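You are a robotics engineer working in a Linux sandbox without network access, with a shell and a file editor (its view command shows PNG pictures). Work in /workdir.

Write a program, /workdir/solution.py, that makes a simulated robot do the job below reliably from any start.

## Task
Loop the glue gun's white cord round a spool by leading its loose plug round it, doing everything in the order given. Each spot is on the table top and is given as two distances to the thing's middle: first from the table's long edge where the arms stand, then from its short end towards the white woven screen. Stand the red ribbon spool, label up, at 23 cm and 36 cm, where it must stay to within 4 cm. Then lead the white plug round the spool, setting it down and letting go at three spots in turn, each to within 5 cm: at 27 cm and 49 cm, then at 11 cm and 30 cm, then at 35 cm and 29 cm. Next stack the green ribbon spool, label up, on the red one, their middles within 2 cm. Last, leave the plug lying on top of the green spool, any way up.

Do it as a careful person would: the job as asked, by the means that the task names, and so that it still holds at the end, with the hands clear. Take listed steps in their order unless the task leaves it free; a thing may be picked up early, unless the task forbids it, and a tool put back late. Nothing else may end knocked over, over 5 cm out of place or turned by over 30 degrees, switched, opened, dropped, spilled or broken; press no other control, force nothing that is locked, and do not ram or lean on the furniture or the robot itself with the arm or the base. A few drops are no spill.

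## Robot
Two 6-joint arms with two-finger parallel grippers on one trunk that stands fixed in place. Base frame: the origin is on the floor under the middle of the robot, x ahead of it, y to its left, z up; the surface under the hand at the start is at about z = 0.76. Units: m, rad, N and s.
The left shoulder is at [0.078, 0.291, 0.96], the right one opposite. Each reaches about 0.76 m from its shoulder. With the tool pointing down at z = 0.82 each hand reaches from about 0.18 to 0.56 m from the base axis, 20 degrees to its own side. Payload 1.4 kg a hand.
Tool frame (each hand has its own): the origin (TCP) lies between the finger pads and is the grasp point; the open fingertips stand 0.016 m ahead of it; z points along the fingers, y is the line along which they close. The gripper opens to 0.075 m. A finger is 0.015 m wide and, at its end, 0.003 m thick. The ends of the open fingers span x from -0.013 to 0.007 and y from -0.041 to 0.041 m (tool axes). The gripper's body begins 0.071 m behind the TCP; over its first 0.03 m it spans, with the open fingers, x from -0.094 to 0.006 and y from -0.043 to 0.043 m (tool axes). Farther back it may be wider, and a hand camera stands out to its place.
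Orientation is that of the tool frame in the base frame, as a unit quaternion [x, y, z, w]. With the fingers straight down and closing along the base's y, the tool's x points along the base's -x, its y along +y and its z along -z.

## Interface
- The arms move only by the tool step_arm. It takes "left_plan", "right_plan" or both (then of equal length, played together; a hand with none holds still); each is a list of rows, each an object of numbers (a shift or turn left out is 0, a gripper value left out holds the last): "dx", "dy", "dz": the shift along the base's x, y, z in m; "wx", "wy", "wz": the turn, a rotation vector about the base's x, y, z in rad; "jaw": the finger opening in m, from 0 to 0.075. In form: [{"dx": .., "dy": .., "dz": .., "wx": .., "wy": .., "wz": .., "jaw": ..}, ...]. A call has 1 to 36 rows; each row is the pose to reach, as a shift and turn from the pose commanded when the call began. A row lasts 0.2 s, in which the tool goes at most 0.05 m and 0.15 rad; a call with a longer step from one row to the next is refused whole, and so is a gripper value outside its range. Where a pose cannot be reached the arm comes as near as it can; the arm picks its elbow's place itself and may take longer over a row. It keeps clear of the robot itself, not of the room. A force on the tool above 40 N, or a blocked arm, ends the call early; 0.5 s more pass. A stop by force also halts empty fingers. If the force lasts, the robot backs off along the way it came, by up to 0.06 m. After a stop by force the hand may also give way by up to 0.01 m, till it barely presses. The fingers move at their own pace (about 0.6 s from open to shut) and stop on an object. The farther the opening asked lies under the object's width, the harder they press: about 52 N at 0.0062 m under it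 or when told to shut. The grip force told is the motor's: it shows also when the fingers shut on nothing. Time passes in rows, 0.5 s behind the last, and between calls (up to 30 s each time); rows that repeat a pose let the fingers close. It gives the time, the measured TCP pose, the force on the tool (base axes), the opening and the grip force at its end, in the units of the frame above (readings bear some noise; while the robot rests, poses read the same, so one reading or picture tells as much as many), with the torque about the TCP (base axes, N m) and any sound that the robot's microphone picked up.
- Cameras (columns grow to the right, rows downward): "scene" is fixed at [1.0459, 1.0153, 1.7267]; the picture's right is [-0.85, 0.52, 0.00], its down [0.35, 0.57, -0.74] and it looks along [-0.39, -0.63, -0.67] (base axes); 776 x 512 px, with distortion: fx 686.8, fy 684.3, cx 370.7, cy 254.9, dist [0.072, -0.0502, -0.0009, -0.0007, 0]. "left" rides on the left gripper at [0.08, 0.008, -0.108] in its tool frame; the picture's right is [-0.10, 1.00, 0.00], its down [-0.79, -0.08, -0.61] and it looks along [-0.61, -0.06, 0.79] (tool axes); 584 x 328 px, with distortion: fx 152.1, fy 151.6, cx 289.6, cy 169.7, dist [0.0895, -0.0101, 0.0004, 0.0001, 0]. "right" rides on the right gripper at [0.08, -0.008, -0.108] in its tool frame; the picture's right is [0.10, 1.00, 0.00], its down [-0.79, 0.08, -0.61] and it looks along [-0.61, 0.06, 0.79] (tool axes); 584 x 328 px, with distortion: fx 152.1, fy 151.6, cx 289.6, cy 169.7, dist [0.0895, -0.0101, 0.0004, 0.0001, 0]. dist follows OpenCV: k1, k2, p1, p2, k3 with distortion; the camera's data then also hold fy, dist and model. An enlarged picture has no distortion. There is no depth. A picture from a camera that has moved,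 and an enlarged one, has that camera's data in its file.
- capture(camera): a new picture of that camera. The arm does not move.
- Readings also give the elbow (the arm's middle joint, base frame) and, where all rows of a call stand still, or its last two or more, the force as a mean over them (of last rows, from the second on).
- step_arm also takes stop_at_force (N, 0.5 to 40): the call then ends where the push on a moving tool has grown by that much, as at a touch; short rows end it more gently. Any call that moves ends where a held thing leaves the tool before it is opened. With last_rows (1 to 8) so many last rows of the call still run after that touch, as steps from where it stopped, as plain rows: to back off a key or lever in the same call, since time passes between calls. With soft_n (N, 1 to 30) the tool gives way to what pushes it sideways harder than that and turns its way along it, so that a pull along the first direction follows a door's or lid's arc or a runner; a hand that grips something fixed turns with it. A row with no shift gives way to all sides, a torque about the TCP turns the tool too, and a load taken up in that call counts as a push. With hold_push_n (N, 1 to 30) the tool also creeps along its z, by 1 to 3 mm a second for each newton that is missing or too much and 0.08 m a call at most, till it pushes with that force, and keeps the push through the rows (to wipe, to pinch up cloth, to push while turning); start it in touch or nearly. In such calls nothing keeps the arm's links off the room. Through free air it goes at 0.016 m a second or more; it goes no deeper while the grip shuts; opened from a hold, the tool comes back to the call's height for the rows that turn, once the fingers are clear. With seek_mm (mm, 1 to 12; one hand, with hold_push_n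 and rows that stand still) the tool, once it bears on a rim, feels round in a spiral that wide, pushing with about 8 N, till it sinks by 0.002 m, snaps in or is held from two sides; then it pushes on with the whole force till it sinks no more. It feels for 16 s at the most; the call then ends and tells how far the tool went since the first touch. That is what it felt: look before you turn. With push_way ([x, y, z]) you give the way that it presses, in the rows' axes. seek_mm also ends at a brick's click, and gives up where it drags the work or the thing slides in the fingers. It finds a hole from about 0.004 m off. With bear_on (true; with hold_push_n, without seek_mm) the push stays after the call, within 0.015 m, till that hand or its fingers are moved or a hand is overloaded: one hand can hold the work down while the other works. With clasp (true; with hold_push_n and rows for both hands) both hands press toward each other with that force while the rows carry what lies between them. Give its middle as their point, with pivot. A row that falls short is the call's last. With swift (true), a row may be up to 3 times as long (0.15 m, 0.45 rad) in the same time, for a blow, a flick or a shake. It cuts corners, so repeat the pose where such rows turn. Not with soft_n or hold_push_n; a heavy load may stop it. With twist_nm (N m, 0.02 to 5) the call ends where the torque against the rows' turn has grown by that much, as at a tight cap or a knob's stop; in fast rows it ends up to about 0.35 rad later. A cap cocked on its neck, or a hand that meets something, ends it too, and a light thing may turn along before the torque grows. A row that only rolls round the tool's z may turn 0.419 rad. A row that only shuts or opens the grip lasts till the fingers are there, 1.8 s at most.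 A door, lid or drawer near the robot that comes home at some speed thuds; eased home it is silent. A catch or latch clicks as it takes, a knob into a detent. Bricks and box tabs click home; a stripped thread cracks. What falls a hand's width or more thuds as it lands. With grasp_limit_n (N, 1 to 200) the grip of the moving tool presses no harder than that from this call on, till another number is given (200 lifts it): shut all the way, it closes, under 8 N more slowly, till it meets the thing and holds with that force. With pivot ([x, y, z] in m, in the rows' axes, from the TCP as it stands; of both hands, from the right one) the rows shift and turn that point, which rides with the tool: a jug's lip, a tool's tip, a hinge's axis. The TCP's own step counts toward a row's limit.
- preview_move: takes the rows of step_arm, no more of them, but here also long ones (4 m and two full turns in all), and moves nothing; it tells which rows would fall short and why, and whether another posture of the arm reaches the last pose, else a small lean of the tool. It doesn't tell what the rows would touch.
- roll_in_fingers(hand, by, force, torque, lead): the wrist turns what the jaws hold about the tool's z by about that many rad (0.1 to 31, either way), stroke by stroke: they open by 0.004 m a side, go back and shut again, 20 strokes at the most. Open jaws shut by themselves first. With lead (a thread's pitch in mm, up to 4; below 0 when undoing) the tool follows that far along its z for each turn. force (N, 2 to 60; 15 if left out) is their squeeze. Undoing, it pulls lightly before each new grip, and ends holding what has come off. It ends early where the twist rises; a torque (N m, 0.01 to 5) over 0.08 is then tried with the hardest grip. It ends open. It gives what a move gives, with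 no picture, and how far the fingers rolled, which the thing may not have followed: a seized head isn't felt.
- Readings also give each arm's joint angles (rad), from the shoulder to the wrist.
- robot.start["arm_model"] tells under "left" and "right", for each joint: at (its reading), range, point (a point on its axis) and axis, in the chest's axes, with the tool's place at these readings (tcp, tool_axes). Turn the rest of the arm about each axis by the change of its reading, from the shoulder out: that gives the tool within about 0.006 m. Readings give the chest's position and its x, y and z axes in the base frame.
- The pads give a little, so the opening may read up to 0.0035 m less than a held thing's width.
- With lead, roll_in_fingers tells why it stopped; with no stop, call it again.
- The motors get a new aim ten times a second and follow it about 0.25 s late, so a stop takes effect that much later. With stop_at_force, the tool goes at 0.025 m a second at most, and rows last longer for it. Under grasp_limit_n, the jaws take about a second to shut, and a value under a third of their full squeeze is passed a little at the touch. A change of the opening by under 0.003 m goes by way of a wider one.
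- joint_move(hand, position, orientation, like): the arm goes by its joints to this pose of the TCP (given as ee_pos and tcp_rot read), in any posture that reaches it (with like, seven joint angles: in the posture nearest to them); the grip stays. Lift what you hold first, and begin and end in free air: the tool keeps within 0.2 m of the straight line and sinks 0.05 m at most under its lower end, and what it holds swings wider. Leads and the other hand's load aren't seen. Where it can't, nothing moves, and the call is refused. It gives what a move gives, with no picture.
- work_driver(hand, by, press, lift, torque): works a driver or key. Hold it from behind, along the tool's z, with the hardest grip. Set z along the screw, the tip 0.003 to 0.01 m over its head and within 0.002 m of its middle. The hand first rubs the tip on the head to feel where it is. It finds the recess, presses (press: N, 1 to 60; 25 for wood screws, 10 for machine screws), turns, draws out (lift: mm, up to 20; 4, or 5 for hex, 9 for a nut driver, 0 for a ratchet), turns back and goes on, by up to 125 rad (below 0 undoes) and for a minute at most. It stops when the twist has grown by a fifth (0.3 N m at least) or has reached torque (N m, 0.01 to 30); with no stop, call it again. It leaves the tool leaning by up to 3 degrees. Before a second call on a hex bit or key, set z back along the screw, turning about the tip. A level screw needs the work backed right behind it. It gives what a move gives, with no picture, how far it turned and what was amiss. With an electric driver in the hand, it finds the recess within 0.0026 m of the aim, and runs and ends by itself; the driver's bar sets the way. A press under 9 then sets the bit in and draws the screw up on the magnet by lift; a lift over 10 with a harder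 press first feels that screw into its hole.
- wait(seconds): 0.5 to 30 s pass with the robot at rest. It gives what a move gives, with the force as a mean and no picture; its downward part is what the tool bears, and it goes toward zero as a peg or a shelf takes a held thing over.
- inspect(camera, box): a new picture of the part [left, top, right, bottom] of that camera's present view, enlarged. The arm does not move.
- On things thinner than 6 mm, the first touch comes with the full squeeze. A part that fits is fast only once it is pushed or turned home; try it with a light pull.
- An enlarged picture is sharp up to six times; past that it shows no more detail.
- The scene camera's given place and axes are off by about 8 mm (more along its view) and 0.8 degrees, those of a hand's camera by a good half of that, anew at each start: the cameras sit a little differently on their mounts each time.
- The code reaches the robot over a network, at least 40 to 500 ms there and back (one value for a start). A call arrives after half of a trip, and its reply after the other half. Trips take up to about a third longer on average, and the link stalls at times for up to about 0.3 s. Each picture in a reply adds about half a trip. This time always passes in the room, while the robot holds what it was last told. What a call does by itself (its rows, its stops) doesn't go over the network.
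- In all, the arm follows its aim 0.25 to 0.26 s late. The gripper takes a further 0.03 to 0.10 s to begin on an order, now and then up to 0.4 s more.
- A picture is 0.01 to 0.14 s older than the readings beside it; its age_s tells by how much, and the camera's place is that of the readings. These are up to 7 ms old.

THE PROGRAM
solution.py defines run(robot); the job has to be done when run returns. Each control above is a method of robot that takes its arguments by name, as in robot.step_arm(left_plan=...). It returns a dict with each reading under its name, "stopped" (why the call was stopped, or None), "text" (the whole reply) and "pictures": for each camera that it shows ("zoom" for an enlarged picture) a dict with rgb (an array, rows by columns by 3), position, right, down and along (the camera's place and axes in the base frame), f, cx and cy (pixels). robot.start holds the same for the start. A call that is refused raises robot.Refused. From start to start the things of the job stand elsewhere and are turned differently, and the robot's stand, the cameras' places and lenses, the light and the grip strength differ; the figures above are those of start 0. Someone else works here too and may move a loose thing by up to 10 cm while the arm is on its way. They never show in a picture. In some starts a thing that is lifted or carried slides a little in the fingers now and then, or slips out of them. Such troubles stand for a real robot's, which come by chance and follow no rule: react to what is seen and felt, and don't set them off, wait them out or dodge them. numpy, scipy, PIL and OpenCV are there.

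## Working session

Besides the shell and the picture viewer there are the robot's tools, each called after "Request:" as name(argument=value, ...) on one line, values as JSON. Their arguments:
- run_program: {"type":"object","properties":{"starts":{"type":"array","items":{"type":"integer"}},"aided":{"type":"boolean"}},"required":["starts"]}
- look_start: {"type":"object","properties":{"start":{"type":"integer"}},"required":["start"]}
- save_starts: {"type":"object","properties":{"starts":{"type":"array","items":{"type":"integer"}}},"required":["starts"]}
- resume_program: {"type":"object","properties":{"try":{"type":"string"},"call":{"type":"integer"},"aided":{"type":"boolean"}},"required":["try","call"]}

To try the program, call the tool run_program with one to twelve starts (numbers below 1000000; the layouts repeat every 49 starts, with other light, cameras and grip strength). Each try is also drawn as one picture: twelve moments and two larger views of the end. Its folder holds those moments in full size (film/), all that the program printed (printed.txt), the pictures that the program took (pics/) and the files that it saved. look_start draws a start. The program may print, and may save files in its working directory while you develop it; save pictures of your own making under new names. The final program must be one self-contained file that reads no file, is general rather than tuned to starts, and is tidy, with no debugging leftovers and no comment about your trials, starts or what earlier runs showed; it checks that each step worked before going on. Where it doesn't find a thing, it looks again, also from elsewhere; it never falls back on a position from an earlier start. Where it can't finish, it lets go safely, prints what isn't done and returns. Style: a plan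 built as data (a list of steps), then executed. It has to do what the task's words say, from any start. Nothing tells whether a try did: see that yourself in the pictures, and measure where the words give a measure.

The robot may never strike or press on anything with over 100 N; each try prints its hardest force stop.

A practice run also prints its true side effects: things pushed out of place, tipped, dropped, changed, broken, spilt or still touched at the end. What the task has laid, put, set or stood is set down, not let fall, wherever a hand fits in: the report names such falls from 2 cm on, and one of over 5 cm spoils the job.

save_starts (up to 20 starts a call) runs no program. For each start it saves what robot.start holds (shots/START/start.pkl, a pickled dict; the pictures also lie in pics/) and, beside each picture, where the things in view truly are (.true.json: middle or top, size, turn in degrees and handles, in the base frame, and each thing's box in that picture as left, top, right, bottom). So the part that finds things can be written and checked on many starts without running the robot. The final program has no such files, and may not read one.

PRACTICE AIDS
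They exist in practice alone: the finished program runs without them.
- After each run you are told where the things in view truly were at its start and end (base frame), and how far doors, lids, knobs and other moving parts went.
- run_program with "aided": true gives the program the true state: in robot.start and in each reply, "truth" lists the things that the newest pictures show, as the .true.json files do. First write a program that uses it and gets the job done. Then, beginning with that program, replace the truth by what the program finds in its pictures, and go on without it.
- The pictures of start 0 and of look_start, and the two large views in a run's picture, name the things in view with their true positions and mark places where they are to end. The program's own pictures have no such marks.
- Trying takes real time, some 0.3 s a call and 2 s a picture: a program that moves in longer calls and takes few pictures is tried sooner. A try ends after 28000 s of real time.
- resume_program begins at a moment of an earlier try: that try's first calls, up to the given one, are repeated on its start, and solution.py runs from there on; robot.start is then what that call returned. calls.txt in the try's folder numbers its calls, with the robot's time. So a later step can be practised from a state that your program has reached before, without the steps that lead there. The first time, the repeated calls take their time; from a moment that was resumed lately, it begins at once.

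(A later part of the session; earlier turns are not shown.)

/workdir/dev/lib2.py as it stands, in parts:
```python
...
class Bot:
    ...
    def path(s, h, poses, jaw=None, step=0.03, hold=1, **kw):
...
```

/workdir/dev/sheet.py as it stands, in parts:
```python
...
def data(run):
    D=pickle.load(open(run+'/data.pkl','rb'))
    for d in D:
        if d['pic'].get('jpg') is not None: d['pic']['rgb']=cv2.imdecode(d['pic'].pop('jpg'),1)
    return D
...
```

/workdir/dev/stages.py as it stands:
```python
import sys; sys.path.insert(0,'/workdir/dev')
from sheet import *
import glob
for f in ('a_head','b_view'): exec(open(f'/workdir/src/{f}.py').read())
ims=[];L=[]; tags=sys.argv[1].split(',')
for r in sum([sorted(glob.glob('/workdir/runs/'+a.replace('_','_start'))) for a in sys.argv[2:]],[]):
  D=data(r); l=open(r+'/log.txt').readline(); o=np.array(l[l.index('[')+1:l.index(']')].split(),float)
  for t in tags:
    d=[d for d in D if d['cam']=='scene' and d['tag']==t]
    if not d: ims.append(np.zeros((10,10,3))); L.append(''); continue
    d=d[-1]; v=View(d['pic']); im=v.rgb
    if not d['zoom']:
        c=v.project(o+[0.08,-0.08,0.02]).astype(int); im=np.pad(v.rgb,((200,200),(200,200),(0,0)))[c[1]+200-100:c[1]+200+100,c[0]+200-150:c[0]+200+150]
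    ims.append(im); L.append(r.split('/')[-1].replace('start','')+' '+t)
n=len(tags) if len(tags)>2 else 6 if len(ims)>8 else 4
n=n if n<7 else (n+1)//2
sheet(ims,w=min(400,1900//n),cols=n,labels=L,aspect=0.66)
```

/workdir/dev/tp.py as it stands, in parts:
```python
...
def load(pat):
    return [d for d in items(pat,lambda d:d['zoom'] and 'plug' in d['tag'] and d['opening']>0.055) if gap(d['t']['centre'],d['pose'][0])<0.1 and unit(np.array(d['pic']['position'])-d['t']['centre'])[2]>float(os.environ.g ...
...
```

```bash
cd /workdir/dev && cat sheet.py pk.py rec.py && python3 stages.py s1,s2.h,s2,s3,end 033_12345 033_7777
```

```text
import sys,pickle,cv2,numpy as np
def data(run):
    D=pickle.load(open(run+'/data.pkl','rb'))
    for d in D:
        if d['pic'].get('jpg') is not None: d['pic']['rgb']=cv2.imdecode(d['pic'].pop('jpg'),1)
    return D
def sheet(ims,out='/workdir/dev/a.png',w=300,cols=6,labels=None,aspect=0.6):
    o=[]
    for i,im in enumerate(ims):
        if im.ndim==2: im=np.dstack([im]*3)
        im=np.clip(im,0,255).astype(np.uint8)
        h=int(w*aspect); s=min(w/im.shape[1],h/im.shape[0])
        im=cv2.resize(np.ascontiguousarray(im[:,:,::-1]),(int(im.shape[1]*s),int(im.shape[0]*s)),interpolation=cv2.INTER_AREA)
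        im=np.pad(im,((0,h-im.shape[0]),(0,w-im.shape[1]),(0,0)))
        cv2.putText(im,str(labels[i] if labels else i),(3,14),0,0.45,(255,0,255),1); o.append(im)
    while len(o)%cols: o.append(o[0]*0)
    cv2.imwrite(out,np.vstack([np.hstack(o[i:i+cols]) for i in range(0,len(o),cols)]))
if __name__=='__main__':
    D=data(sys.argv[1])
    idx=[i for i,d in enumerate(D) if len(sys.argv)<3 or eval(sys.argv[2])]
    w=int(sys.argv[3]) if len(sys.argv)>3 else 300
    sheet([D[i]['pic']['rgb'] for i in idx],w=w,cols=1800//w,labels=[f"{i} c{D[i]['n']} {D[i]['cam']} {D[i]['tag']}" for i in idx])
"""pk.py 021_46:2,3 021_12:5,6 -> sheet of recorded pictures"""
import sys; sys.path.insert(0,'/workdir/dev')
from sheet import *
ims=[];L=[]
for a in sys.argv[1:]:
    r,k=a.split(':'); D=data('/workdir/runs/'+r.replace('_','_start'))
    for i in map(int,k.split(',')): ims.append(D[i]['pic']['rgb']); L.append(f'{r} {i}')
n=min(len(ims),3 if len(ims)<7 else 4); sheet(ims,w=1400//max(n,3),cols=n,labels=L,aspect=0.58)

# ---- development recorder
import pickle as _pickle, traceback as _tb
_LOG=open('log.txt','w'); _DATA=[]; _TRUTH={}
np.set_printoptions(precision=4,suppress=True,linewidth=200)
def note(*a):
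    print(*[round(x,4) if isinstance(x,float) else x for x in a],file=_LOG); _LOG.flush()
class _Rec:
    def __init__(s,r): s._r=r; s.start=r.start; s.Refused=r.Refused; s.last=r.start; s.tag=''; s.n=0
    def __getattr__(s,name):
        f=getattr(s._r,name)
        def call(**kw):
            r=f(**kw); s.n+=1
            if 'time_s' in r: s.last=r
            if r.get('stopped'): note('   STOP',name,r['stopped'])
            extra=[l for l in r['text'].split('\n') if 'sound' in l or 'short' in l or 'heard' in l]
            if extra: note('   TEXT',extra[0][:10],extra[0][-95:])
            for t in r.get('truth') or []:
                if t['name']=='glue gun plug': _TRUTH['plug']=t
            for k,p in r.get('pictures',{}).items():
                cam=kw.get('camera',k); q=dict(p); q['rgb']=None
                q['jpg']=cv2.imencode('.png',p['rgb'])[1]
                _DATA.append(dict(n=s.n,cam=cam,zoom=k=='zoom',tag=_tb.extract_stack()[-4].name+'/'+_tb.extract_stack()[-3].name,pic=q,t=s.last['time_s'],
                    truth=[t for t in r.get('truth') or [] if t['name'] in('glue gun plug','ribbon spool','craft table far end')],
                    pose=None if cam=='scene' else (np.array(s.last[cam+'_ee_pos']),Rotation.from_quat(s.last[cam+'_tcp_rot']).as_matrix()),
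                    opening=None if cam=='scene' else s.last[cam+'_opening']))
            return r
        return call
```

View /workdir/dev/a.png

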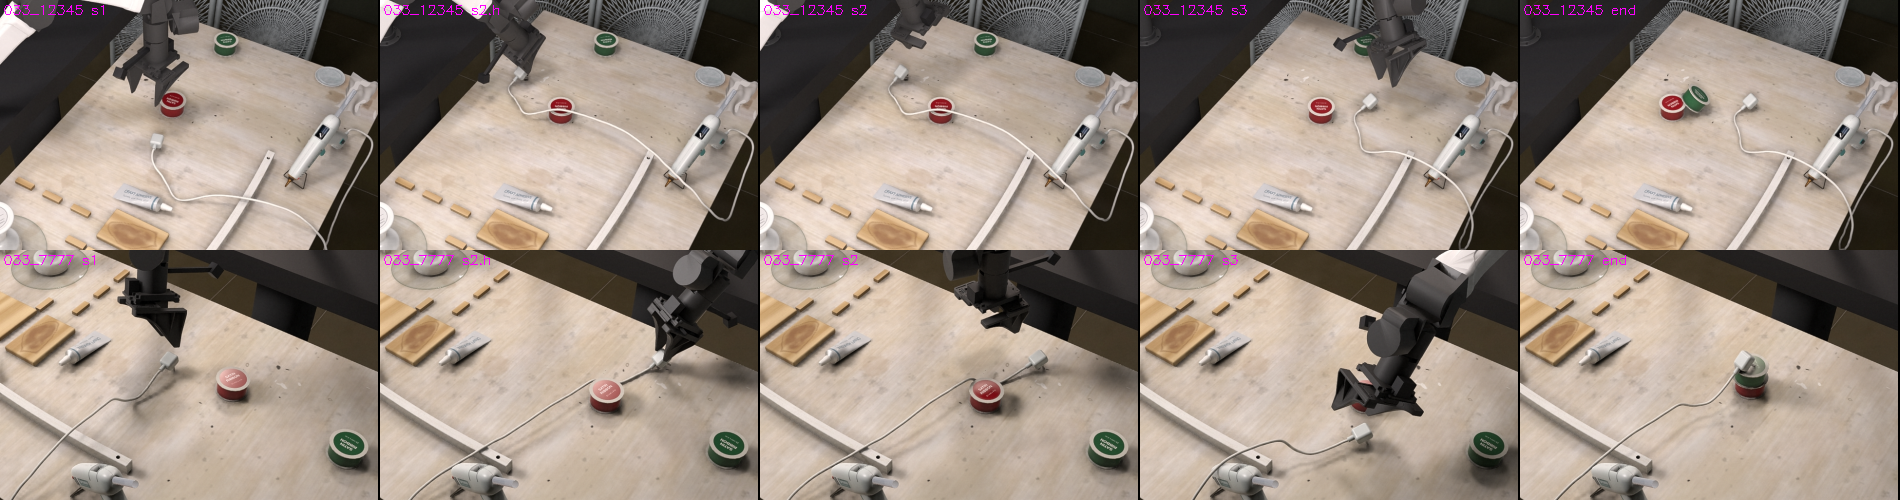

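```bash
cd /workdir/dev && cat > gz.py <<'EOF'
"""true height of the carried green spool's bottom over the red's top when it looks at the base"""
import sys,glob,re; sys.path.insert(0,'/workdir/dev')
from sheet import *
for r in sum([sorted(glob.glob('/workdir/runs/'+a)) for a in sys.argv[1:]],[]):
    try: D=pickle.load(open(r+'/data.pkl','rb'))
    except Exception: continue
    for i,d in enumerate(D):
        if d['cam']!='scene' and d['opening'] and 0.06<d['opening']<0.0735 and d['truth']:
            s=[t for t in d['truth'] if t['name']=='ribbon spool']
            if not s: continue
            g=max(s,key=lambda t:t['centre'][2]); pos,rot=d['pose']
            print(r.split('/')[-1],i,d['cam'],'op %.4f'%d['opening'],'hand z %.1f'%((pos[2]-0.76)*100),'lean %.0f'%np.degrees(np.arccos(-rot[2,2])),'green z %.1f tilt %s'%((g['centre'][2]-0.76)*100,g.get('tilt')),'clear %.1f'%((g['centre'][2]-0.76-0.051)*100),'off',((np.array(g['centre'])-pos)*100).round(1))
EOF
python3 gz.py '033*' '032*'; python3 pk.py 033_12345:63,64,65,111,112,113
```

```text
033_start1025 44 right op 0.0734 hand z 15.1 lean 34 green z 1.7 tilt 0 clear -3.4 off [ 12.8  -9.2 -13.4]
033_start1025 45 right op 0.0734 hand z 15.5 lean 33 green z 1.7 tilt 0 clear -3.4 off [ 11.7  -9.3 -13.8]
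033_start1025 54 left op 0.0734 hand z 13.9 lean 22 green z 1.7 tilt 0 clear -3.4 off [-16.   -5.9 -12.2]
033_start1025 55 left op 0.0734 hand z 9.7 lean 1 green z 1.7 tilt 0 clear -3.4 off [-7.6 -1.8 -8. ]
033_start1025 57 left op 0.0734 hand z 12.4 lean 0 green z 1.7 tilt 0 clear -3.4 off [ -3.4   1.5 -10.7]
033_start1025 58 left op 0.0734 hand z 7.8 lean 1 green z 1.7 tilt 0 clear -3.4 off [ 0.2  0.  -6.1]
033_start1025 59 left op 0.0734 hand z 8.7 lean 1 green z 1.7 tilt 0 clear -3.4 off [ -1.1 -28.   -7. ]
033_start1025 60 left op 0.0734 hand z 5.9 lean 1 green z 1.7 tilt 0 clear -3.4 off [ -0.9 -27.6  -4.2]
033_start1025 61 left op 0.0687 hand z 7.8 lean 0 green z 7.3 tilt 1 clear 2.2 off [-0.   0.  -0.5]
033_start1025 72 left op 0.0728 hand z 16.6 lean 6 green z 5.1 tilt 0 clear 0.0 off [ -2.6   1.6 -11.5]
033_start1025 73 left op 0.0728 hand z 11.8 lean 18 green z 5.1 tilt 0 clear 0.0 off [ 5.5 -2.5 -6.7]
033_start1025 74 left op 0.0728 hand z 11.8 lean 18 green z 5.1 tilt 0 clear 0.0 off [ 5.5 -2.5 -6.7]
033_start1025 75 left op 0.0728 hand z 19.4 lean 6 green z 5.1 tilt 0 clear 0.0 off [ -4.9  -4.5 -14.3]
033_start1025 76 left op 0.0728 hand z 15.9 lean 6 green z 5.1 tilt 0 clear 0.0 off [ -0.7   8.  -10.8]
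033_start1025 77 left op 0.0728 hand z 15.9 lean 6 green z 5.1 tilt 0 clear 0.0 off [ -0.7   8.  -10.8]
033_start1025 78 left op 0.0728 hand z 15.9 lean 6 green z 5.1 tilt 0 clear 0.0 off [ -0.7   8.  -10.8]
033_start1027 51 left op 0.0733 hand z 12.6 lean 1 green z 1.7 tilt 0 clear -3.4 off [  5.4 -11.3 -10.9]
033_start1027 52 left op 0.0733 hand z 12.1 lean 1 green z 1.7 tilt 0 clear -3.4 off [ 10.6   1.7 -10.4]
033_start1027 54 left op 0.0733 hand z 9.3 lean 51 green z 1.7 tilt 0 clear -3.4 off [ 11.8 -10.5  -7.6]
033_start1027 55 left op 0.0733 hand z 1.6 lean 53 green z 1.7 tilt 0 clear -3.4 off [11.5 -5.6  0.1]
033_start1027 67 left op 0.0692 hand z 7.8 lean 7 green z 7.2 tilt 0 clear 2.1 off [-0.6  0.7 -0.6]
033_start1027 78 left op 0.0731 hand z 17.5 lean 12 green z 5.1 tilt 0 clear 0.0 off [ -0.3   0.2 -12.4]
033_start1027 79 left op 0.0731 hand z 13.0 lean 18 green z 5.1 tilt 0 clear 0.0 off [ 4.8 -2.2 -7.9]
033_start1027 80 left op 0.0731 hand z 13.0 lean 18 green z 5.1 tilt 0 clear 0.0 off [ 4.8 -2.2 -7.9]
033_start1027 81 left op 0.0731 hand z 21.9 lean 23 green z 5.1 tilt 0 clear 0.0 off [ -3.1   1.6 -16.8]
033_start1027 82 left op 0.0731 hand z 18.0 lean 22 green z 5.1 tilt 0 clear 0.0 off [ -4.5   0.8 -12.9]
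033_start1027 83 left op 0.0731 hand z 18.0 lean 22 green z 5.1 tilt 0 clear 0.0 off [ -4.5   0.8 -12.9]
033_start1027 84 left op 0.0731 hand z 18.0 lean 22 green z 5.1 tilt 0 clear 0.0 off [ -4.5   0.8 -12.9]
033_start12345 35 right op 0.0731 hand z 13.5 lean 17 green z 1.7 tilt 0 clear -3.4 off [ -6.7  10.6 -11.8]
033_start12345 36 right op 0.0731 hand z 11.9 lean 1 green z 1.7 tilt 0 clear -3.4 off [  2.5  10.1 -10.2]
033_start12345 38 right op 0.0731 hand z 10.9 lean 34 green z 1.7 tilt 0 clear -3.4 off [-5.  17.9 -9.2]
033_start12345 39 right op 0.0731 hand z 1.6 lean 35 green z 1.7 tilt 0 clear -3.4 off [-3.7 14.4  0.1]
033_start12345 43 right op 0.0734 hand z 15.0 lean 24 green z 1.7 tilt 0 clear -3.4 off [ 14.1 -10.7 -13.3]
033_start12345 44 right op 0.0734 hand z 14.1 lean 23 green z 1.7 tilt 0 clear -3.4 off [ 13.4  -9.4 -12.4]
033_start12345 53 left op 0.0734 hand z 14.0 lean 22 green z 1.7 tilt 0 clear -3.4 off [-13.4  -8.3 -12.3]
033_start12345 54 left op 0.0734 hand z 12.0 lean 24 green z 1.7 tilt 0 clear -3.4 off [-13.2  -8.4 -10.3]
033_start12345 56 left op 0.0734 hand z 12.8 lean 5 green z 1.7 tilt 0 clear -3.4 off [  0.9  -1.1 -11.1]
033_start12345 57 left op 0.0734 hand z 12.8 lean 5 green z 1.7 tilt 0 clear -3.4 off [  0.9  -1.1 -11.1]
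033_start12345 58 left op 0.0734 hand z 8.0 lean 0 green z 1.7 tilt 0 clear -3.4 off [ 0.2 -0.8 -6.3]
033_start12345 59 left op 0.0734 hand z 5.7 lean 0 green z 1.7 tilt 0 clear -3.4 off [-0.1 -0.6 -4. ]
033_start12345 64 left op 0.0684 hand z 6.9 lean 0 green z 6.1 tilt 2 clear 1.0 off [-0.6 -0.3 -0.8]
033_start12345 111 left op 0.0691 hand z 7.5 lean 1 green z 7.2 tilt 1 clear 2.1 off [-0.9 -0.  -0.3]
033_start23456 47 left op 0.0733 hand z 12.5 lean 1 green z 1.7 tilt 0 clear -3.4 off [  6.3 -12.9 -10.8]
033_start23456 48 left op 0.0733 hand z 12.5 lean 1 green z 1.7 tilt 0 clear -3.4 off [ 11.1   0.3 -10.8]
033_start23456 50 left op 0.0733 hand z 9.3 lean 51 green z 1.7 tilt 0 clear -3.4 off [ 11.9 -12.2  -7.6]
033_start23456 51 left op 0.0731 hand z 1.1 lean 53 green z 1.7 tilt 0 clear -3.4 off [12.2 -7.1  0.6]
033_start23456 63 left op 0.0692 hand z 7.1 lean 5 green z 7.0 tilt 1 clear 1.9 off [-0.3  0.2 -0.1]
033_start34567 47 right op 0.0733 hand z 13.7 lean 22 green z 1.7 tilt 0 clear -3.4 off [ 10.3 -11.  -12. ]
033_start34567 48 right op 0.0733 hand z 13.3 lean 21 green z 1.7 tilt 0 clear -3.4 off [ 10.  -11.6 -11.6]
033_start34567 57 left op 0.0733 hand z 14.3 lean 16 green z 1.7 tilt 0 clear -3.4 off [-17.1  -6.9 -12.6]
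033_start34567 58 left op 0.0733 hand z 12.1 lean 9 green z 1.7 tilt 0 clear -3.4 off [-11.8  -1.3 -10.4]
033_start34567 60 left op 0.0733 hand z 14.2 lean 2 green z 1.7 tilt 0 clear -3.4 off [ -3.7   1.2 -12.5]
033_start34567 61 left op 0.0733 hand z 8.9 lean 2 green z 1.7 tilt 0 clear -3.4 off [-0.1  0.2 -7.2]
033_start34567 62 left op 0.0733 hand z 6.2 lean 0 green z 1.7 tilt 0 clear -3.4 off [-0.   0.5 -4.5]
033_start34567 67 left op 0.0692 hand z 8.9 lean 0 green z 8.4 tilt 1 clear 3.3 off [-0.   0.3 -0.5]
033_start34567 78 left op 0.0733 hand z 17.7 lean 1 green z 5.1 tilt 0 clear 0.0 off [ -3.2   2.  -12.6]
033_start34567 79 left op 0.0733 hand z 13.6 lean 17 green z 5.1 tilt 0 clear 0.0 off [ 4.9 -2.9 -8.5]
033_start34567 80 left op 0.0733 hand z 13.6 lean 17 green z 5.1 tilt 0 clear 0.0 off [ 4.9 -2.9 -8.5]
033_start34567 81 left op 0.0733 hand z 20.2 lean 1 green z 5.1 tilt 0 clear 0.0 off [ -5.   -6.2 -15.1]
033_start34567 82 left op 0.0733 hand z 20.2 lean 0 green z 5.1 tilt 0 clear 0.0 off [  3.1   7.  -15.1]
033_start34567 83 left op 0.0733 hand z 20.2 lean 0 green z 5.1 tilt 0 clear 0.0 off [  3.1   7.  -15.1]
033_start34567 84 left op 0.0733 hand z 20.2 lean 0 green z 5.1 tilt 0 clear 0.0 off [  3.1   7.  -15.1]
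033_start45678 65 left op 0.0691 hand z 9.3 lean 0 green z 9.0 tilt 1 clear 3.9 off [ 0.1 -0.  -0.3]
033_start5000 45 right op 0.0732 hand z 15.4 lean 29 green z 1.7 tilt 0 clear -3.4 off [ 11.6  -8.9 -13.7]
033_start5000 46 right op 0.0732 hand z 13.8 lean 28 green z 1.7 tilt 0 clear -3.4 off [ 10.4  -8.2 -12.1]
033_start5000 55 left op 0.0729 hand z 14.8 lean 34 green z 1.7 tilt 0 clear -3.4 off [-14.1  -5.5 -13.1]
033_start5000 56 left op 0.0729 hand z 14.7 lean 34 green z 1.7 tilt 0 clear -3.4 off [-15.6  -7.6 -13. ]
033_start5000 58 left op 0.0729 hand z 13.7 lean 12 green z 1.7 tilt 0 clear -3.4 off [ -1.9   0.9 -12. ]
033_start5000 59 left op 0.0729 hand z 8.5 lean 8 green z 1.7 tilt 0 clear -3.4 off [-0.4  0.3 -6.8]
033_start5000 60 left op 0.0729 hand z 8.9 lean 8 green z 1.7 tilt 0 clear -3.4 off [ -2.2 -27.9  -7.2]
033_start5000 61 left op 0.0729 hand z 5.7 lean 7 green z 1.7 tilt 0 clear -3.4 off [ -2.2 -27.5  -4. ]
033_start5000 62 left op 0.0687 hand z 7.8 lean 7 green z 7.4 tilt 0 clear 2.3 off [-0.4  0.3 -0.4]
033_start67890 47 right op 0.0730 hand z 13.4 lean 34 green z 1.7 tilt 0 clear -3.4 off [ 12.1  -8.  -11.7]
033_start67890 48 right op 0.0730 hand z 12.8 lean 35 green z 1.7 tilt 0 clear -3.4 off [ 11.2  -7.7 -11.1]
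033_start67890 64 left op 0.0686 hand z 6.1 lean 3 green z 6.1 tilt 1 clear 1.0 off [-0.3  0.1 -0. ]
033_start7777 37 right op 0.0733 hand z 13.7 lean 22 green z 1.7 tilt 0 clear -3.4 off [ -4.3  10.  -12. ]
033_start7777 38 right op 0.0733 hand z 13.8 lean 28 green z 1.7 tilt 0 clear -3.4 off [ -5.5  11.8 -12.1]
033_start7777 47 left op 0.0731 hand z 12.7 lean 1 green z 1.7 tilt 0 clear -3.4 off [  9.4  -8.5 -11. ]
033_start7777 48 left op 0.0731 hand z 10.5 lean 1 green z 1.7 tilt 0 clear -3.4 off [14.5  5.4 -8.8]
033_start7777 50 left op 0.0731 hand z 10.4 lean 35 green z 1.7 tilt 0 clear -3.4 off [17.  -5.  -8.7]
033_start7777 51 left op 0.0728 hand z 2.4 lean 35 green z 1.7 tilt 0 clear -3.4 off [13.  -2.4 -0.7]
033_start7777 55 left op 0.0729 hand z 15.6 lean 35 green z 1.7 tilt 0 clear -3.4 off [-11.   -3.9 -13.9]
033_start7777 56 left op 0.0729 hand z 13.0 lean 33 green z 1.7 tilt 0 clear -3.4 off [-12.2  -3.4 -11.3]
033_start7777 58 left op 0.0729 hand z 13.8 lean 10 green z 1.7 tilt 0 clear -3.4 off [  3.4   2.1 -12.1]
033_start7777 59 left op 0.0729 hand z 13.8 lean 10 green z 1.7 tilt 0 clear -3.4 off [  3.4   2.1 -12.1]
033_start7777 60 left op 0.0729 hand z 8.1 lean 13 green z 1.7 tilt 0 clear -3.4 off [-0.3  1.1 -6.4]
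033_start7777 61 left op 0.0729 hand z 6.5 lean 14 green z 1.7 tilt 0 clear -3.4 off [-0.6  0.6 -4.8]
033_start7777 66 left op 0.0686 hand z 7.9 lean 10 green z 6.9 tilt 1 clear 1.8 off [-0.9  0.9 -1. ]
033_start7777 77 left op 0.0732 hand z 18.4 lean 18 green z 5.1 tilt 0 clear 0.0 off [ -0.9   1.1 -13.3]
033_start7777 78 left op 0.0732 hand z 12.6 lean 18 green z 5.1 tilt 0 clear 0.0 off [ 4.5 -1.9 -7.5]
033_start7777 79 left op 0.0732 hand z 12.6 lean 18 green z 5.1 tilt 0 clear 0.0 off [ 4.5 -1.9 -7.5]
033_start7777 80 left op 0.0732 hand z 22.4 lean 23 green z 5.1 tilt 0 clear 0.0 off [ -2.4   2.8 -17.3]
033_start7777 81 left op 0.0732 hand z 17.6 lean 28 green z 5.1 tilt 0 clear 0.0 off [ -5.    4.  -12.5]
033_start7777 82 left op 0.0732 hand z 17.6 lean 28 green z 5.1 tilt 0 clear 0.0 off [ -5.    4.  -12.5]
033_start7777 83 left op 0.0732 hand z 17.6 lean 28 green z 5.1 tilt 0 clear 0.0 off [ -5.    4.  -12.5]
033_start78901 35 right op 0.0734 hand z 14.0 lean 23 green z 1.7 tilt 0 clear -3.4 off [ -6.4  11.6 -12.3]
033_start78901 36 right op 0.0734 hand z 12.0 lean 1 green z 1.7 tilt 0 clear -3.4 off [  3.4  11.  -10.3]
033_start78901 37 right op 0.0734 hand z 11.2 lean 6 green z 1.7 tilt 0 clear -3.4 off [-2.9 15.3 -9.5]
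033_start78901 38 right op 0.0734 hand z 1.5 lean 6 green z 1.7 tilt 0 clear -3.4 off [-3.9 15.3  0.2]
033_start78901 50 right op 0.0734 hand z 15.1 lean 24 green z 1.7 tilt 0 clear -3.4 off [ 11.1  -9.1 -13.4]
033_start78901 51 right op 0.0734 hand z 11.9 lean 0 green z 1.7 tilt 0 clear -3.4 off [ 21.6  -5.8 -10.2]
033_start78901 67 left op 0.0692 hand z 7.7 lean 9 green z 7.5 tilt 2 clear 2.4 off [-0.2 -0.2 -0.2]
033_start78901 78 left op 0.0731 hand z 16.0 lean 16 green z 5.1 tilt 0 clear 0.0 off [  0.1  -0.3 -10.9]
033_start78901 79 left op 0.0731 hand z 12.0 lean 18 green z 5.1 tilt 0 clear 0.0 off [ 5.  -3.3 -6.9]
033_start78901 80 left op 0.0731 hand z 12.0 lean 18 green z 5.1 tilt 0 clear 0.0 off [ 5.  -3.3 -6.9]
033_start78901 81 left op 0.0731 hand z 21.2 lean 23 green z 5.1 tilt 0 clear 0.0 off [ -1.6   1.7 -16.1]
033_start78901 82 left op 0.0731 hand z 16.8 lean 22 green z 5.1 tilt 0 clear 0.0 off [ -4.3  -0.1 -11.7]
033_start78901 83 left op 0.0731 hand z 16.8 lean 22 green z 5.1 tilt 0 clear 0.0 off [ -4.3  -0.1 -11.7]
033_start78901 84 left op 0.0731 hand z 16.8 lean 22 green z 5.1 tilt 0 clear 0.0 off [ -4.3  -0.1 -11.7]
033_start89012 37 right op 0.0730 hand z 14.5 lean 23 green z 1.7 tilt 0 clear -3.4 off [ -5.4  11.2 -12.8]
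033_start89012 38 right op 0.0730 hand z 13.9 lean 28 green z 1.7 tilt 0 clear -3.4 off [ -5.1  12.1 -12.2]
033_start89012 40 right op 0.0730 hand z 10.7 lean 34 green z 1.7 tilt 0 clear -3.4 off [-2.5 16.3 -9. ]
033_start89012 41 right op 0.0730 hand z 2.2 lean 35 green z 1.7 tilt 0 clear -3.4 off [-3.3 13.2 -0.5]
033_start89012 45 right op 0.0733 hand z 15.2 lean 29 green z 1.7 tilt 0 clear -3.4 off [ 12.4  -8.8 -13.5]
033_start89012 46 right op 0.0733 hand z 13.8 lean 27 green z 1.7 tilt 0 clear -3.4 off [ 11.8  -9.  -12.1]
033_start89012 73 left op 0.0688 hand z 7.7 lean 10 green z 7.3 tilt 1 clear 2.2 off [-0.3  0.5 -0.4]
033_start997 71 left op 0.0693 hand z 7.5 lean 7 green z 7.0 tilt 1 clear 1.9 off [-0.4  0.3 -0.5]
032_start297 47 right op 0.0734 hand z 14.0 lean 22 green z 1.7 tilt 0 clear -3.4 off [ 13.7 -12.5 -12.3]
032_start297 48 right op 0.0734 hand z 14.4 lean 22 green z 1.7 tilt 0 clear -3.4 off [ 13.1 -12.5 -12.7]
032_start297 67 left op 0.0688 hand z 8.4 lean 16 green z 7.4 tilt 1 clear 2.3 off [-0.4  1.2 -1. ]
032_start297 78 left op 0.0734 hand z 18.4 lean 18 green z 5.1 tilt 0 clear 0.0 off [  2.4   2.7 -13.3]
032_start297 79 left op 0.0734 hand z 13.0 lean 17 green z 5.1 tilt 0 clear 0.0 off [ 4.8 -1.7 -7.9]
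032_start297 80 left op 0.0734 hand z 13.0 lean 17 green z 5.1 tilt 0 clear 0.0 off [ 4.8 -1.7 -7.9]
032_start297 81 left op 0.0734 hand z 21.9 lean 27 green z 5.1 tilt 0 clear 0.0 off [  0.    1.8 -16.8]
032_start297 82 left op 0.0734 hand z 16.8 lean 27 green z 5.1 tilt 0 clear 0.0 off [ -4.1   4.9 -11.7]
032_start297 83 left op 0.0734 hand z 16.8 lean 27 green z 5.1 tilt 0 clear 0.0 off [ -4.1   4.9 -11.7]
032_start297 84 left op 0.0734 hand z 16.8 lean 27 green z 5.1 tilt 0 clear 0.0 off [ -4.1   4.9 -11.7]
032_start300 35 right op 0.0732 hand z 15.1 lean 24 green z 1.7 tilt 0 clear -3.4 off [ -5.4  10.9 -13.4]
032_start300 36 right op 0.0732 hand z 12.5 lean 23 green z 1.7 tilt 0 clear -3.4 off [ -7.3  12.  -10.8]
032_start300 67 left op 0.0685 hand z 7.5 lean 0 green z 6.4 tilt 3 clear 1.3 off [-0.1  0.2 -1.1]
032_start302 56 left op 0.0733 hand z 13.7 lean 22 green z 1.7 tilt 0 clear -3.4 off [-16.3  -6.  -12. ]
032_start302 57 left op 0.0733 hand z 13.5 lean 22 green z 1.7 tilt 0 clear -3.4 off [-17.9  -7.8 -11.8]
032_start302 58 left op 0.0733 hand z 10.4 lean 16 green z 1.7 tilt 0 clear -3.4 off [-12.6  -7.   -8.7]
032_start302 59 left op 0.0733 hand z 1.9 lean 18 green z 1.7 tilt 0 clear -3.4 off [-15.6  -8.   -0.2]
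032_start302 63 left op 0.0730 hand z 14.1 lean 22 green z 1.7 tilt 0 clear -3.4 off [-14.5  -4.3 -12.4]
032_start302 64 left op 0.0730 hand z 13.7 lean 22 green z 1.7 tilt 0 clear -3.4 off [-14.9  -4.6 -12. ]
032_start302 66 left op 0.0730 hand z 13.2 lean 0 green z 1.7 tilt 0 clear -3.4 off [ -2.3   0.9 -11.5]
032_start302 67 left op 0.0730 hand z 7.6 lean 1 green z 1.7 tilt 0 clear -3.4 off [-0.1  0.1 -5.9]
032_start302 68 left op 0.0730 hand z 8.8 lean 1 green z 1.7 tilt 0 clear -3.4 off [ -1.7 -28.1  -7.1]
032_start302 69 left op 0.0730 hand z 5.7 lean 0 green z 1.7 tilt 0 clear -3.4 off [ -1.6 -28.   -4. ]
032_start302 70 left op 0.0730 hand z 5.3 lean 0 green z 1.7 tilt 0 clear -3.4 off [ -1.7 -27.8  -3.6]
032_start302 71 left op 0.0730 hand z 5.4 lean 0 green z 1.7 tilt 0 clear -3.4 off [ -1.7 -27.6  -3.7]
032_start302 72 left op 0.0692 hand z 7.7 lean 0 green z 7.3 tilt 0 clear 2.2 off [-0.4  0.4 -0.4]
032_start314 41 left op 0.0730 hand z 15.6 lean 29 green z 1.7 tilt 0 clear -3.4 off [ -3.5  15.4 -13.9]
< truncated 79 characters >4 off [ -5.2  15.5 -12.1]
032_start314 44 left op 0.0730 hand z 11.4 lean 30 green z 1.7 tilt 0 clear -3.4 off [-0.8 13.  -9.7]
032_start314 45 left op 0.0730 hand z 1.2 lean 29 green z 1.7 tilt 0 clear -3.4 off [-3.7 14.7  0.5]
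032_start314 49 left op 0.0733 hand z 12.6 lean 1 green z 1.7 tilt 0 clear -3.4 off [  5.8 -10.8 -10.9]
032_start314 50 left op 0.0733 hand z 12.4 lean 0 green z 1.7 tilt 0 clear -3.4 off [ 14.1   1.4 -10.7]
032_start314 52 left op 0.0733 hand z 11.0 lean 23 green z 1.7 tilt 0 clear -3.4 off [14.5 -8.6 -9.3]
032_start314 53 left op 0.0732 hand z 1.4 lean 23 green z 1.7 tilt 0 clear -3.4 off [12.8 -6.6  0.3]
032_start314 57 left op 0.0734 hand z 15.0 lean 23 green z 1.7 tilt 0 clear -3.4 off [-16.   -6.7 -13.3]
032_start314 58 left op 0.0734 hand z 12.9 lean 23 green z 1.7 tilt 0 clear -3.4 off [-15.6  -7.2 -11.2]
032_start314 60 left op 0.0734 hand z 13.4 lean 5 green z 1.7 tilt 0 clear -3.4 off [ -1.5   0.4 -11.7]
032_start314 61 left op 0.0734 hand z 8.8 lean 1 green z 1.7 tilt 0 clear -3.4 off [ 0.1 -0.3 -7.1]
032_start314 62 left op 0.0734 hand z 8.7 lean 1 green z 1.7 tilt 0 clear -3.4 off [ -1.1 -28.6  -7. ]
032_start314 63 left op 0.0734 hand z 5.9 lean 1 green z 1.7 tilt 0 clear -3.4 off [ -0.9 -28.6  -4.2]
032_start314 64 left op 0.0688 hand z 6.4 lean 2 green z 6.4 tilt 2 clear 1.3 off [-0.  -0.3  0. ]
032_start314 75 left op 0.0734 hand z 16.2 lean 12 green z 5.1 tilt 0 clear 0.0 off [ -1.5   0.4 -11.1]
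032_start314 76 left op 0.0734 hand z 11.8 lean 17 green z 5.1 tilt 0 clear 0.0 off [ 5.3 -3.5 -6.7]
032_start314 77 left op 0.0734 hand z 11.8 lean 17 green z 5.1 tilt 0 clear 0.0 off [ 5.3 -3.5 -6.7]
032_start314 78 left op 0.0734 hand z 18.9 lean 12 green z 5.1 tilt 0 clear 0.0 off [ -4.   -6.3 -13.8]
032_start314 79 left op 0.0734 hand z 16.1 lean 1 green z 5.1 tilt 0 clear 0.0 off [  6.7   6.  -11. ]
032_start314 80 left op 0.0734 hand z 16.1 lean 1 green z 5.1 tilt 0 clear 0.0 off [  6.7   6.  -11. ]
032_start314 81 left op 0.0734 hand z 16.1 lean 1 green z 5.1 tilt 0 clear 0.0 off [  6.7   6.  -11. ]
032_start323 43 left op 0.0734 hand z 15.4 lean 29 green z 1.7 tilt 0 clear -3.4 off [ -3.9  14.  -13.7]
032_start323 44 left op 0.0734 hand z 14.3 lean 28 green z 1.7 tilt 0 clear -3.4 off [ -4.9  12.1 -12.6]
032_start323 46 left op 0.0734 hand z 11.3 lean 29 green z 1.7 tilt 0 clear -3.4 off [-1.2  8.9 -9.6]
032_start323 47 left op 0.0734 hand z 1.0 lean 29 green z 1.7 tilt 0 clear -3.4 off [-2.5 11.8  0.7]
032_start323 51 left op 0.0730 hand z 12.4 lean 1 green z 1.7 tilt 0 clear -3.4 off [  5.4 -13.7 -10.7]
032_start323 52 left op 0.0730 hand z 11.8 lean 1 green z 1.7 tilt 0 clear -3.4 off [ 13.2  -1.2 -10.1]
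032_start323 54 left op 0.0730 hand z 10.8 lean 28 green z 1.7 tilt 0 clear -3.4 off [ 12.6 -12.1  -9.1]
032_start323 55 left op 0.0730 hand z 0.5 lean 31 green z 1.7 tilt 0 clear -3.4 off [12.9 -7.6  1.2]
032_start323 59 left op 0.0732 hand z 14.7 lean 29 green z 1.7 tilt 0 clear -3.4 off [-15.6  -7.4 -13. ]
032_start323 60 left op 0.0732 hand z 12.7 lean 23 green z 1.7 tilt 0 clear -3.4 off [-15.5  -7.8 -11. ]
032_start323 62 left op 0.0732 hand z 13.5 lean 6 green z 1.7 tilt 0 clear -3.4 off [ -2.2  -1.  -11.8]
032_start323 63 left op 0.0732 hand z 8.1 lean 1 green z 1.7 tilt 0 clear -3.4 off [-0.4 -1.3 -6.4]
032_start323 64 left op 0.0732 hand z 9.1 lean 1 green z 1.7 tilt 0 clear -3.4 off [ -1.8 -30.4  -7.4]
032_start323 65 left op 0.0732 hand z 5.3 lean 0 green z 1.7 tilt 0 clear -3.4 off [ -2.  -30.   -3.6]
032_start323 66 left op 0.0732 hand z 5.2 lean 0 green z 1.7 tilt 0 clear -3.4 off [ -2.3 -29.9  -3.5]
032_start323 67 left op 0.0696 hand z 7.1 lean 3 green z 6.8 tilt 3 clear 1.7 off [-0.7 -0.3 -0.3]
032_start323 78 left op 0.0730 hand z 15.2 lean 12 green z 5.1 tilt 0 clear 0.0 off [ -1.2   1.4 -10.1]
032_start323 79 left op 0.0730 hand z 12.1 lean 18 green z 5.1 tilt 0 clear 0.0 off [ 5.  -4.2 -7. ]
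032_start323 80 left op 0.0730 hand z 12.1 lean 18 green z 5.1 tilt 0 clear 0.0 off [ 5.  -4.2 -7. ]
032_start323 81 left op 0.0730 hand z 18.2 lean 12 green z 5.1 tilt 0 clear 0.0 off [ -4.8  -5.  -13.1]
032_start323 82 left op 0.0730 hand z 15.6 lean 12 green z 5.1 tilt 0 clear 0.0 off [  2.5   8.2 -10.5]
032_start323 83 left op 0.0730 hand z 15.6 lean 12 green z 5.1 tilt 0 clear 0.0 off [  2.5   8.2 -10.5]
032_start323 84 left op 0.0730 hand z 15.6 lean 12 green z 5.1 tilt 0 clear 0.0 off [  2.5   8.2 -10.5]
032_start325 43 right op 0.0733 hand z 14.3 lean 23 green z 1.7 tilt 0 clear -3.4 off [ -6.    9.7 -12.6]
032_start325 44 right op 0.0733 hand z 14.4 lean 22 green z 1.7 tilt 0 clear -3.4 off [ -7.7  10.4 -12.7]
032_start325 46 right op 0.0733 hand z 11.4 lean 29 green z 1.7 tilt 0 clear -3.4 off [-1.6 11.7 -9.7]
032_start325 47 right op 0.0733 hand z 2.0 lean 29 green z 1.7 tilt 0 clear -3.4 off [-4.2 11.5 -0.3]
032_start325 51 right op 0.0733 hand z 13.9 lean 22 green z 1.7 tilt 0 clear -3.4 off [ 11.8 -10.1 -12.2]
032_start325 52 right op 0.0733 hand z 13.9 lean 22 green z 1.7 tilt 0 clear -3.4 off [ 11.2  -9.8 -12.2]
032_start325 68 left op 0.0733 hand z 15.3 lean 29 green z 1.7 tilt 0 clear -3.4 off [-10.9  -6.4 -13.6]
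032_start325 69 left op 0.0733 hand z 13.0 lean 34 green z 1.7 tilt 0 clear -3.4 off [-13.2  -4.8 -11.3]
032_start325 70 left op 0.0733 hand z 9.7 lean 28 green z 1.7 tilt 0 clear -3.4 off [-9.4 -7.3 -8. ]
032_start325 71 left op 0.0733 hand z 2.1 lean 29 green z 1.7 tilt 0 clear -3.4 off [-12.3  -5.3  -0.4]
032_start325 75 left op 0.0732 hand z 14.9 lean 29 green z 1.7 tilt 0 clear -3.4 off [-11.   -7.  -13.2]
032_start325 76 left op 0.0732 hand z 12.8 lean 28 green z 1.7 tilt 0 clear -3.4 off [-11.4  -7.2 -11.1]
032_start325 78 left op 0.0732 hand z 13.7 lean 17 green z 1.7 tilt 0 clear -3.4 off [  1.2  -0.  -12. ]
032_start325 79 left op 0.0732 hand z 9.0 lean 14 green z 1.7 tilt 0 clear -3.4 off [ 0.   0.6 -7.3]
032_start325 80 left op 0.0732 hand z 6.0 lean 13 green z 1.7 tilt 0 clear -3.4 off [ 0.   0.6 -4.3]
032_start325 86 left op 0.0688 hand z 7.7 lean 12 green z 7.2 tilt 0 clear 2.1 off [-0.4  0.6 -0.5]
032_start325 97 left op 0.0733 hand z 16.9 lean 12 green z 5.1 tilt 0 clear 0.0 off [  2.4   2.9 -11.8]
032_start325 98 left op 0.0733 hand z 12.4 lean 18 green z 5.1 tilt 0 clear 0.0 off [ 5.2 -2.6 -7.3]
032_start325 99 left op 0.0733 hand z 12.4 lean 18 green z 5.1 tilt 0 clear 0.0 off [ 5.2 -2.6 -7.3]
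032_start325 100 left op 0.0733 hand z 21.7 lean 24 green z 5.1 tilt 0 clear 0.0 off [ -1.3   2.9 -16.6]
032_start325 101 left op 0.0733 hand z 17.7 lean 22 green z 5.1 tilt 0 clear 0.0 off [ -2.7   3.9 -12.6]
032_start325 102 left op 0.0733 hand z 17.7 lean 22 green z 5.1 tilt 0 clear 0.0 off [ -2.7   3.9 -12.6]
032_start325 103 left op 0.0733 hand z 17.7 lean 22 green z 5.1 tilt 0 clear 0.0 off [ -2.7   3.9 -12.6]
032_start328 47 left op 0.0733 hand z 12.5 lean 1 green z 1.7 tilt 0 clear -3.4 off [  6.5 -12.2 -10.8]
032_start328 48 left op 0.0733 hand z 12.9 lean 1 green z 1.7 tilt 0 clear -3.4 off [ 11.6   0.3 -11.2]
032_start328 50 left op 0.0733 hand z 9.2 lean 51 green z 1.7 tilt 0 clear -3.4 off [ 12.  -12.   -7.5]
032_start328 51 left op 0.0733 hand z 1.2 lean 53 green z 1.7 tilt 0 clear -3.4 off [12.8 -7.1  0.5]
032_start328 62 left op 0.0692 hand z 6.6 lean 5 green z 6.4 tilt 0 clear 1.3 off [-0.5  0.2 -0.2]
032_start328 73 left op 0.0733 hand z 16.5 lean 12 green z 5.1 tilt 0 clear 0.0 off [ -1.4   0.8 -11.4]
032_start328 74 left op 0.0733 hand z 12.4 lean 18 green z 5.1 tilt 0 clear 0.0 off [ 5.3 -2.2 -7.3]
032_start328 75 left op 0.0733 hand z 12.4 lean 18 green z 5.1 tilt 0 clear 0.0 off [ 5.3 -2.2 -7.3]
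032_start328 76 left op 0.0733 hand z 20.8 lean 23 green z 5.1 tilt 0 clear 0.0 off [ -2.6   2.7 -15.7]
032_start328 77 left op 0.0733 hand z 17.2 lean 1 green z 5.1 tilt 0 clear 0.0 off [  5.4   3.3 -12.1]
032_start328 78 left op 0.0733 hand z 17.2 lean 1 green z 5.1 tilt 0 clear 0.0 off [  5.4   3.3 -12.1]
032_start328 79 left op 0.0733 hand z 17.2 lean 1 green z 5.1 tilt 0 clear 0.0 off [  5.4   3.3 -12.1]
032_start330 36 right op 0.0734 hand z 14.9 lean 24 green z 1.7 tilt 0 clear -3.4 off [ -5.6  11.3 -13.2]
032_start330 37 right op 0.0734 hand z 13.8 lean 22 green z 1.7 tilt 0 clear -3.4 off [ -6.9  11.8 -12.1]
032_start330 39 right op 0.0734 hand z 11.3 lean 29 green z 1.7 tilt 0 clear -3.4 off [-2.8 15.4 -9.6]
032_start330 40 right op 0.0734 hand z 1.7 lean 29 green z 1.7 tilt 0 clear -3.4 off [-3.4 12.8 -0. ]
032_start330 44 right op 0.0734 hand z 15.0 lean 29 green z 1.7 tilt 0 clear -3.4 off [ 12.   -9.1 -13.3]
032_start330 45 right op 0.0734 hand z 14.9 lean 28 green z 1.7 tilt 0 clear -3.4 off [ 11.2  -8.2 -13.2]
032_start330 61 left op 0.0689 hand z 7.0 lean 10 green z 7.0 tilt 1 clear 1.9 off [-0.5  0.1 -0. ]
032_start330 89 right op 0.0734 hand z 16.5 lean 35 green z 5.1 tilt 0 clear 0.0 off [ -7.1   5.1 -11.4]
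032_start330 90 right op 0.0734 hand z 14.0 lean 33 green z 5.1 tilt 0 clear 0.0 off [-8.   6.3 -8.9]
032_start330 91 right op 0.0734 hand z 12.2 lean 46 green z 5.1 tilt 0 clear 0.0 off [-0.2 -0.3 -7.1]
032_start330 92 right op 0.0734 hand z 10.4 lean 46 green z 5.1 tilt 0 clear 0.0 off [-6.7 10.5 -5.3]
032_start330 93 right op 0.0734 hand z 1.6 lean 46 green z 5.1 tilt 0 clear 0.0 off [-7.1  6.4  3.5]
032_start330 97 right op 0.0733 hand z 16.6 lean 23 green z 5.1 tilt 0 clear 0.0 off [  4.1  -0.7 -11.5]
032_start330 98 right op 0.0733 hand z 12.3 lean 17 green z 5.1 tilt 0 clear 0.0 off [ 4.   4.  -7.2]
032_start330 99 right op 0.0733 hand z 12.3 lean 17 green z 5.1 tilt 0 clear 0.0 off [ 4.   4.  -7.2]
032_start330 129 left op 0.0734 hand z 16.1 lean 16 green z 5.1 tilt 0 clear 0.0 off [ -0.2  -0.4 -11. ]
032_start330 130 left op 0.0734 hand z 12.1 lean 18 green z 5.1 tilt 0 clear 0.0 off [ 4.9 -3.3 -7. ]
032_start330 131 left op 0.0734 hand z 12.1 lean 18 green z 5.1 tilt 0 clear 0.0 off [ 4.9 -3.3 -7. ]
032_start330 132 left op 0.0734 hand z 21.0 lean 23 green z 5.1 tilt 0 clear 0.0 off [ -1.8   2.3 -15.9]
032_start330 133 left op 0.0734 hand z 16.0 lean 1 green z 5.1 tilt 0 clear 0.0 off [  7.3   2.4 -10.9]
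032_start330 134 left op 0.0734 hand z 16.0 lean 1 green z 5.1 tilt 0 clear 0.0 off [  7.3   2.4 -10.9]
032_start330 135 left op 0.0734 hand z 16.0 lean 1 green z 5.1 tilt 0 clear 0.0 off [  7.3   2.4 -10.9]
032_start332 61 left op 0.0689 hand z 8.3 lean 1 green z 7.4 tilt 0 clear 2.3 off [-0.   0.5 -0.9]
032_start334 61 left op 0.0686 hand z 6.6 lean 3 green z 5.9 tilt 0 clear 0.8 off [-0.1  0.5 -0.7]
032_start336 42 left op 0.0734 hand z 14.4 lean 16 green z 1.7 tilt 0 clear -3.4 off [ -6.   18.5 -12.7]
032_start336 43 left op 0.0734 hand z 11.9 lean 1 green z 1.7 tilt 0 clear -3.4 off [  3.8  18.  -10.2]
032_start336 45 left op 0.0734 hand z 11.9 lean 16 green z 1.7 tilt 0 clear -3.4 off [ -3.7  12.8 -10.2]
032_start336 46 left op 0.0734 hand z 2.0 lean 17 green z 1.7 tilt 0 clear -3.4 off [-3.6 14.7 -0.3]
032_start336 50 left op 0.0733 hand z 13.7 lean 0 green z 1.7 tilt 0 clear -3.4 off [  4.8 -10.1 -12. ]
032_start336 51 left op 0.0733 hand z 12.1 lean 0 green z 1.7 tilt 0 clear -3.4 off [ 11.6   2.7 -10.4]
032_start336 53 left op 0.0733 hand z 12.6 lean 5 green z 1.7 tilt 0 clear -3.4 off [ 11.8  -4.9 -10.9]
032_start336 54 left op 0.0733 hand z 2.3 lean 5 green z 1.7 tilt 0 clear -3.4 off [11.5 -6.  -0.6]
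032_start336 58 left op 0.0734 hand z 14.7 lean 16 green z 1.7 tilt 0 clear -3.4 off [-17.6  -4.9 -13. ]
032_start336 59 left op 0.0734 hand z 11.0 lean 10 green z 1.7 tilt 0 clear -3.4 off [-12.8   1.7  -9.3]
032_start336 61 left op 0.0734 hand z 13.7 lean 1 green z 1.7 tilt 0 clear -3.4 off [ -3.5   2.2 -12. ]
032_start336 62 left op 0.0734 hand z 10.0 lean 0 green z 1.7 tilt 0 clear -3.4 off [-0.1  0.4 -8.3]
032_start336 63 left op 0.0734 hand z 9.9 lean 0 green z 1.7 tilt 0 clear -3.4 off [ -2.  -27.1  -8.2]
032_start336 64 left op 0.0734 hand z 5.8 lean 0 green z 1.7 tilt 0 clear -3.4 off [ -1.9 -26.8  -4.1]
032_start336 65 left op 0.0734 hand z 5.8 lean 0 green z 1.7 tilt 0 clear -3.4 off [ -1.9 -26.9  -4.1]
032_start336 66 left op 0.0686 hand z 9.0 lean 0 green z 8.5 tilt 1 clear 3.4 off [-0.1  0.2 -0.5]
032_start336 77 left op 0.0734 hand z 17.7 lean 0 green z 5.1 tilt 0 clear 0.0 off [ -3.2   1.7 -12.6]
032_start336 78 left op 0.0734 hand z 13.2 lean 17 green z 5.1 tilt 0 clear 0.0 off [ 5.4 -2.6 -8.1]
032_start336 79 left op 0.0734 hand z 13.2 lean 17 green z 5.1 tilt 0 clear 0.0 off [ 5.4 -2.6 -8.1]
032_start336 80 left op 0.0734 hand z 20.1 lean 0 green z 5.1 tilt 0 clear 0.0 off [ -5.4  -5.3 -15. ]
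032_start336 81 left op 0.0734 hand z 17.5 lean 0 green z 5.1 tilt 0 clear 0.0 off [  1.1   9.  -12.4]
032_start336 82 left op 0.0734 hand z 17.5 lean 0 green z 5.1 tilt 0 clear 0.0 off [  1.1   9.  -12.4]
032_start336 83 left op 0.0734 hand z 17.5 lean 0 green z 5.1 tilt 0 clear 0.0 off [  1.1   9.  -12.4]
032_start338 38 right op 0.0733 hand z 14.1 lean 17 green z 1.7 tilt 0 clear -3.4 off [ -7.3   9.8 -12.4]
032_start338 39 right op 0.0733 hand z 13.0 lean 16 green z 1.7 tilt 0 clear -3.4 off [ -8.3  10.3 -11.3]
032_start338 41 right op 0.0733 hand z 11.6 lean 24 green z 1.7 tilt 0 clear -3.4 off [-2.9 14.1 -9.9]
032_start338 42 right op 0.0733 hand z 1.9 lean 24 green z 1.7 tilt 0 clear -3.4 off [-4.  12.4 -0.2]
032_start338 46 right op 0.0733 hand z 14.1 lean 23 green z 1.7 tilt 0 clear -3.4 off [ 12.2  -9.  -12.4]
032_start338 47 right op 0.0733 hand z 13.7 lean 22 green z 1.7 tilt 0 clear -3.4 off [ 11.   -9.4 -12. ]
032_start338 56 left op 0.0733 hand z 14.5 lean 22 green z 1.7 tilt 0 clear -3.4 off [-13.4  -7.1 -12.8]
032_start338 57 left op 0.0733 hand z 11.7 lean 1 green z 1.7 tilt 0 clear -3.4 off [ -3.4  -1.3 -10. ]
032_start338 59 left op 0.0733 hand z 13.8 lean 4 green z 1.7 tilt 0 clear -3.4 off [ -0.5   1.2 -12.1]
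032_start338 60 left op 0.0733 hand z 9.2 lean 0 green z 1.7 tilt 0 clear -3.4 off [ 0.6  0.5 -7.5]
032_start338 61 left op 0.0733 hand z 8.8 lean 0 green z 1.7 tilt 0 clear -3.4 off [  2.6 -27.9  -7.1]
032_start338 62 left op 0.0733 hand z 5.8 lean 0 green z 1.7 tilt 0 clear -3.4 off [  2.8 -27.7  -4.1]
032_start338 63 left op 0.0695 hand z 8.2 lean 0 green z 7.8 tilt 0 clear 2.7 off [ 0.3 -0.3 -0.4]
032_start338 74 left op 0.0730 hand z 16.8 lean 6 green z 5.1 tilt 0 clear 0.0 off [ -0.8   0.5 -11.7]
032_start338 75 left op 0.0730 hand z 12.6 lean 17 green z 5.1 tilt 0 clear 0.0 off [ 5.5 -3.  -7.5]
032_start338 76 left op 0.0730 hand z 12.6 lean 17 green z 5.1 tilt 0 clear 0.0 off [ 5.5 -3.  -7.5]
032_start338 77 left op 0.0730 hand z 19.5 lean 11 green z 5.1 tilt 0 clear 0.0 off [ -4.8  -5.8 -14.4]
032_start338 78 left op 0.0730 hand z 20.0 lean 11 green z 5.1 tilt 0 clear 0.0 off [  4.3   7.9 -14.9]
032_start338 79 left op 0.0730 hand z 20.0 lean 11 green z 5.1 tilt 0 clear 0.0 off [  4.3   7.9 -14.9]
032_start338 80 left op 0.0730 hand z 20.0 lean 11 green z 5.1 tilt 0 clear 0.0 off [  4.3   7.9 -14.9]
```

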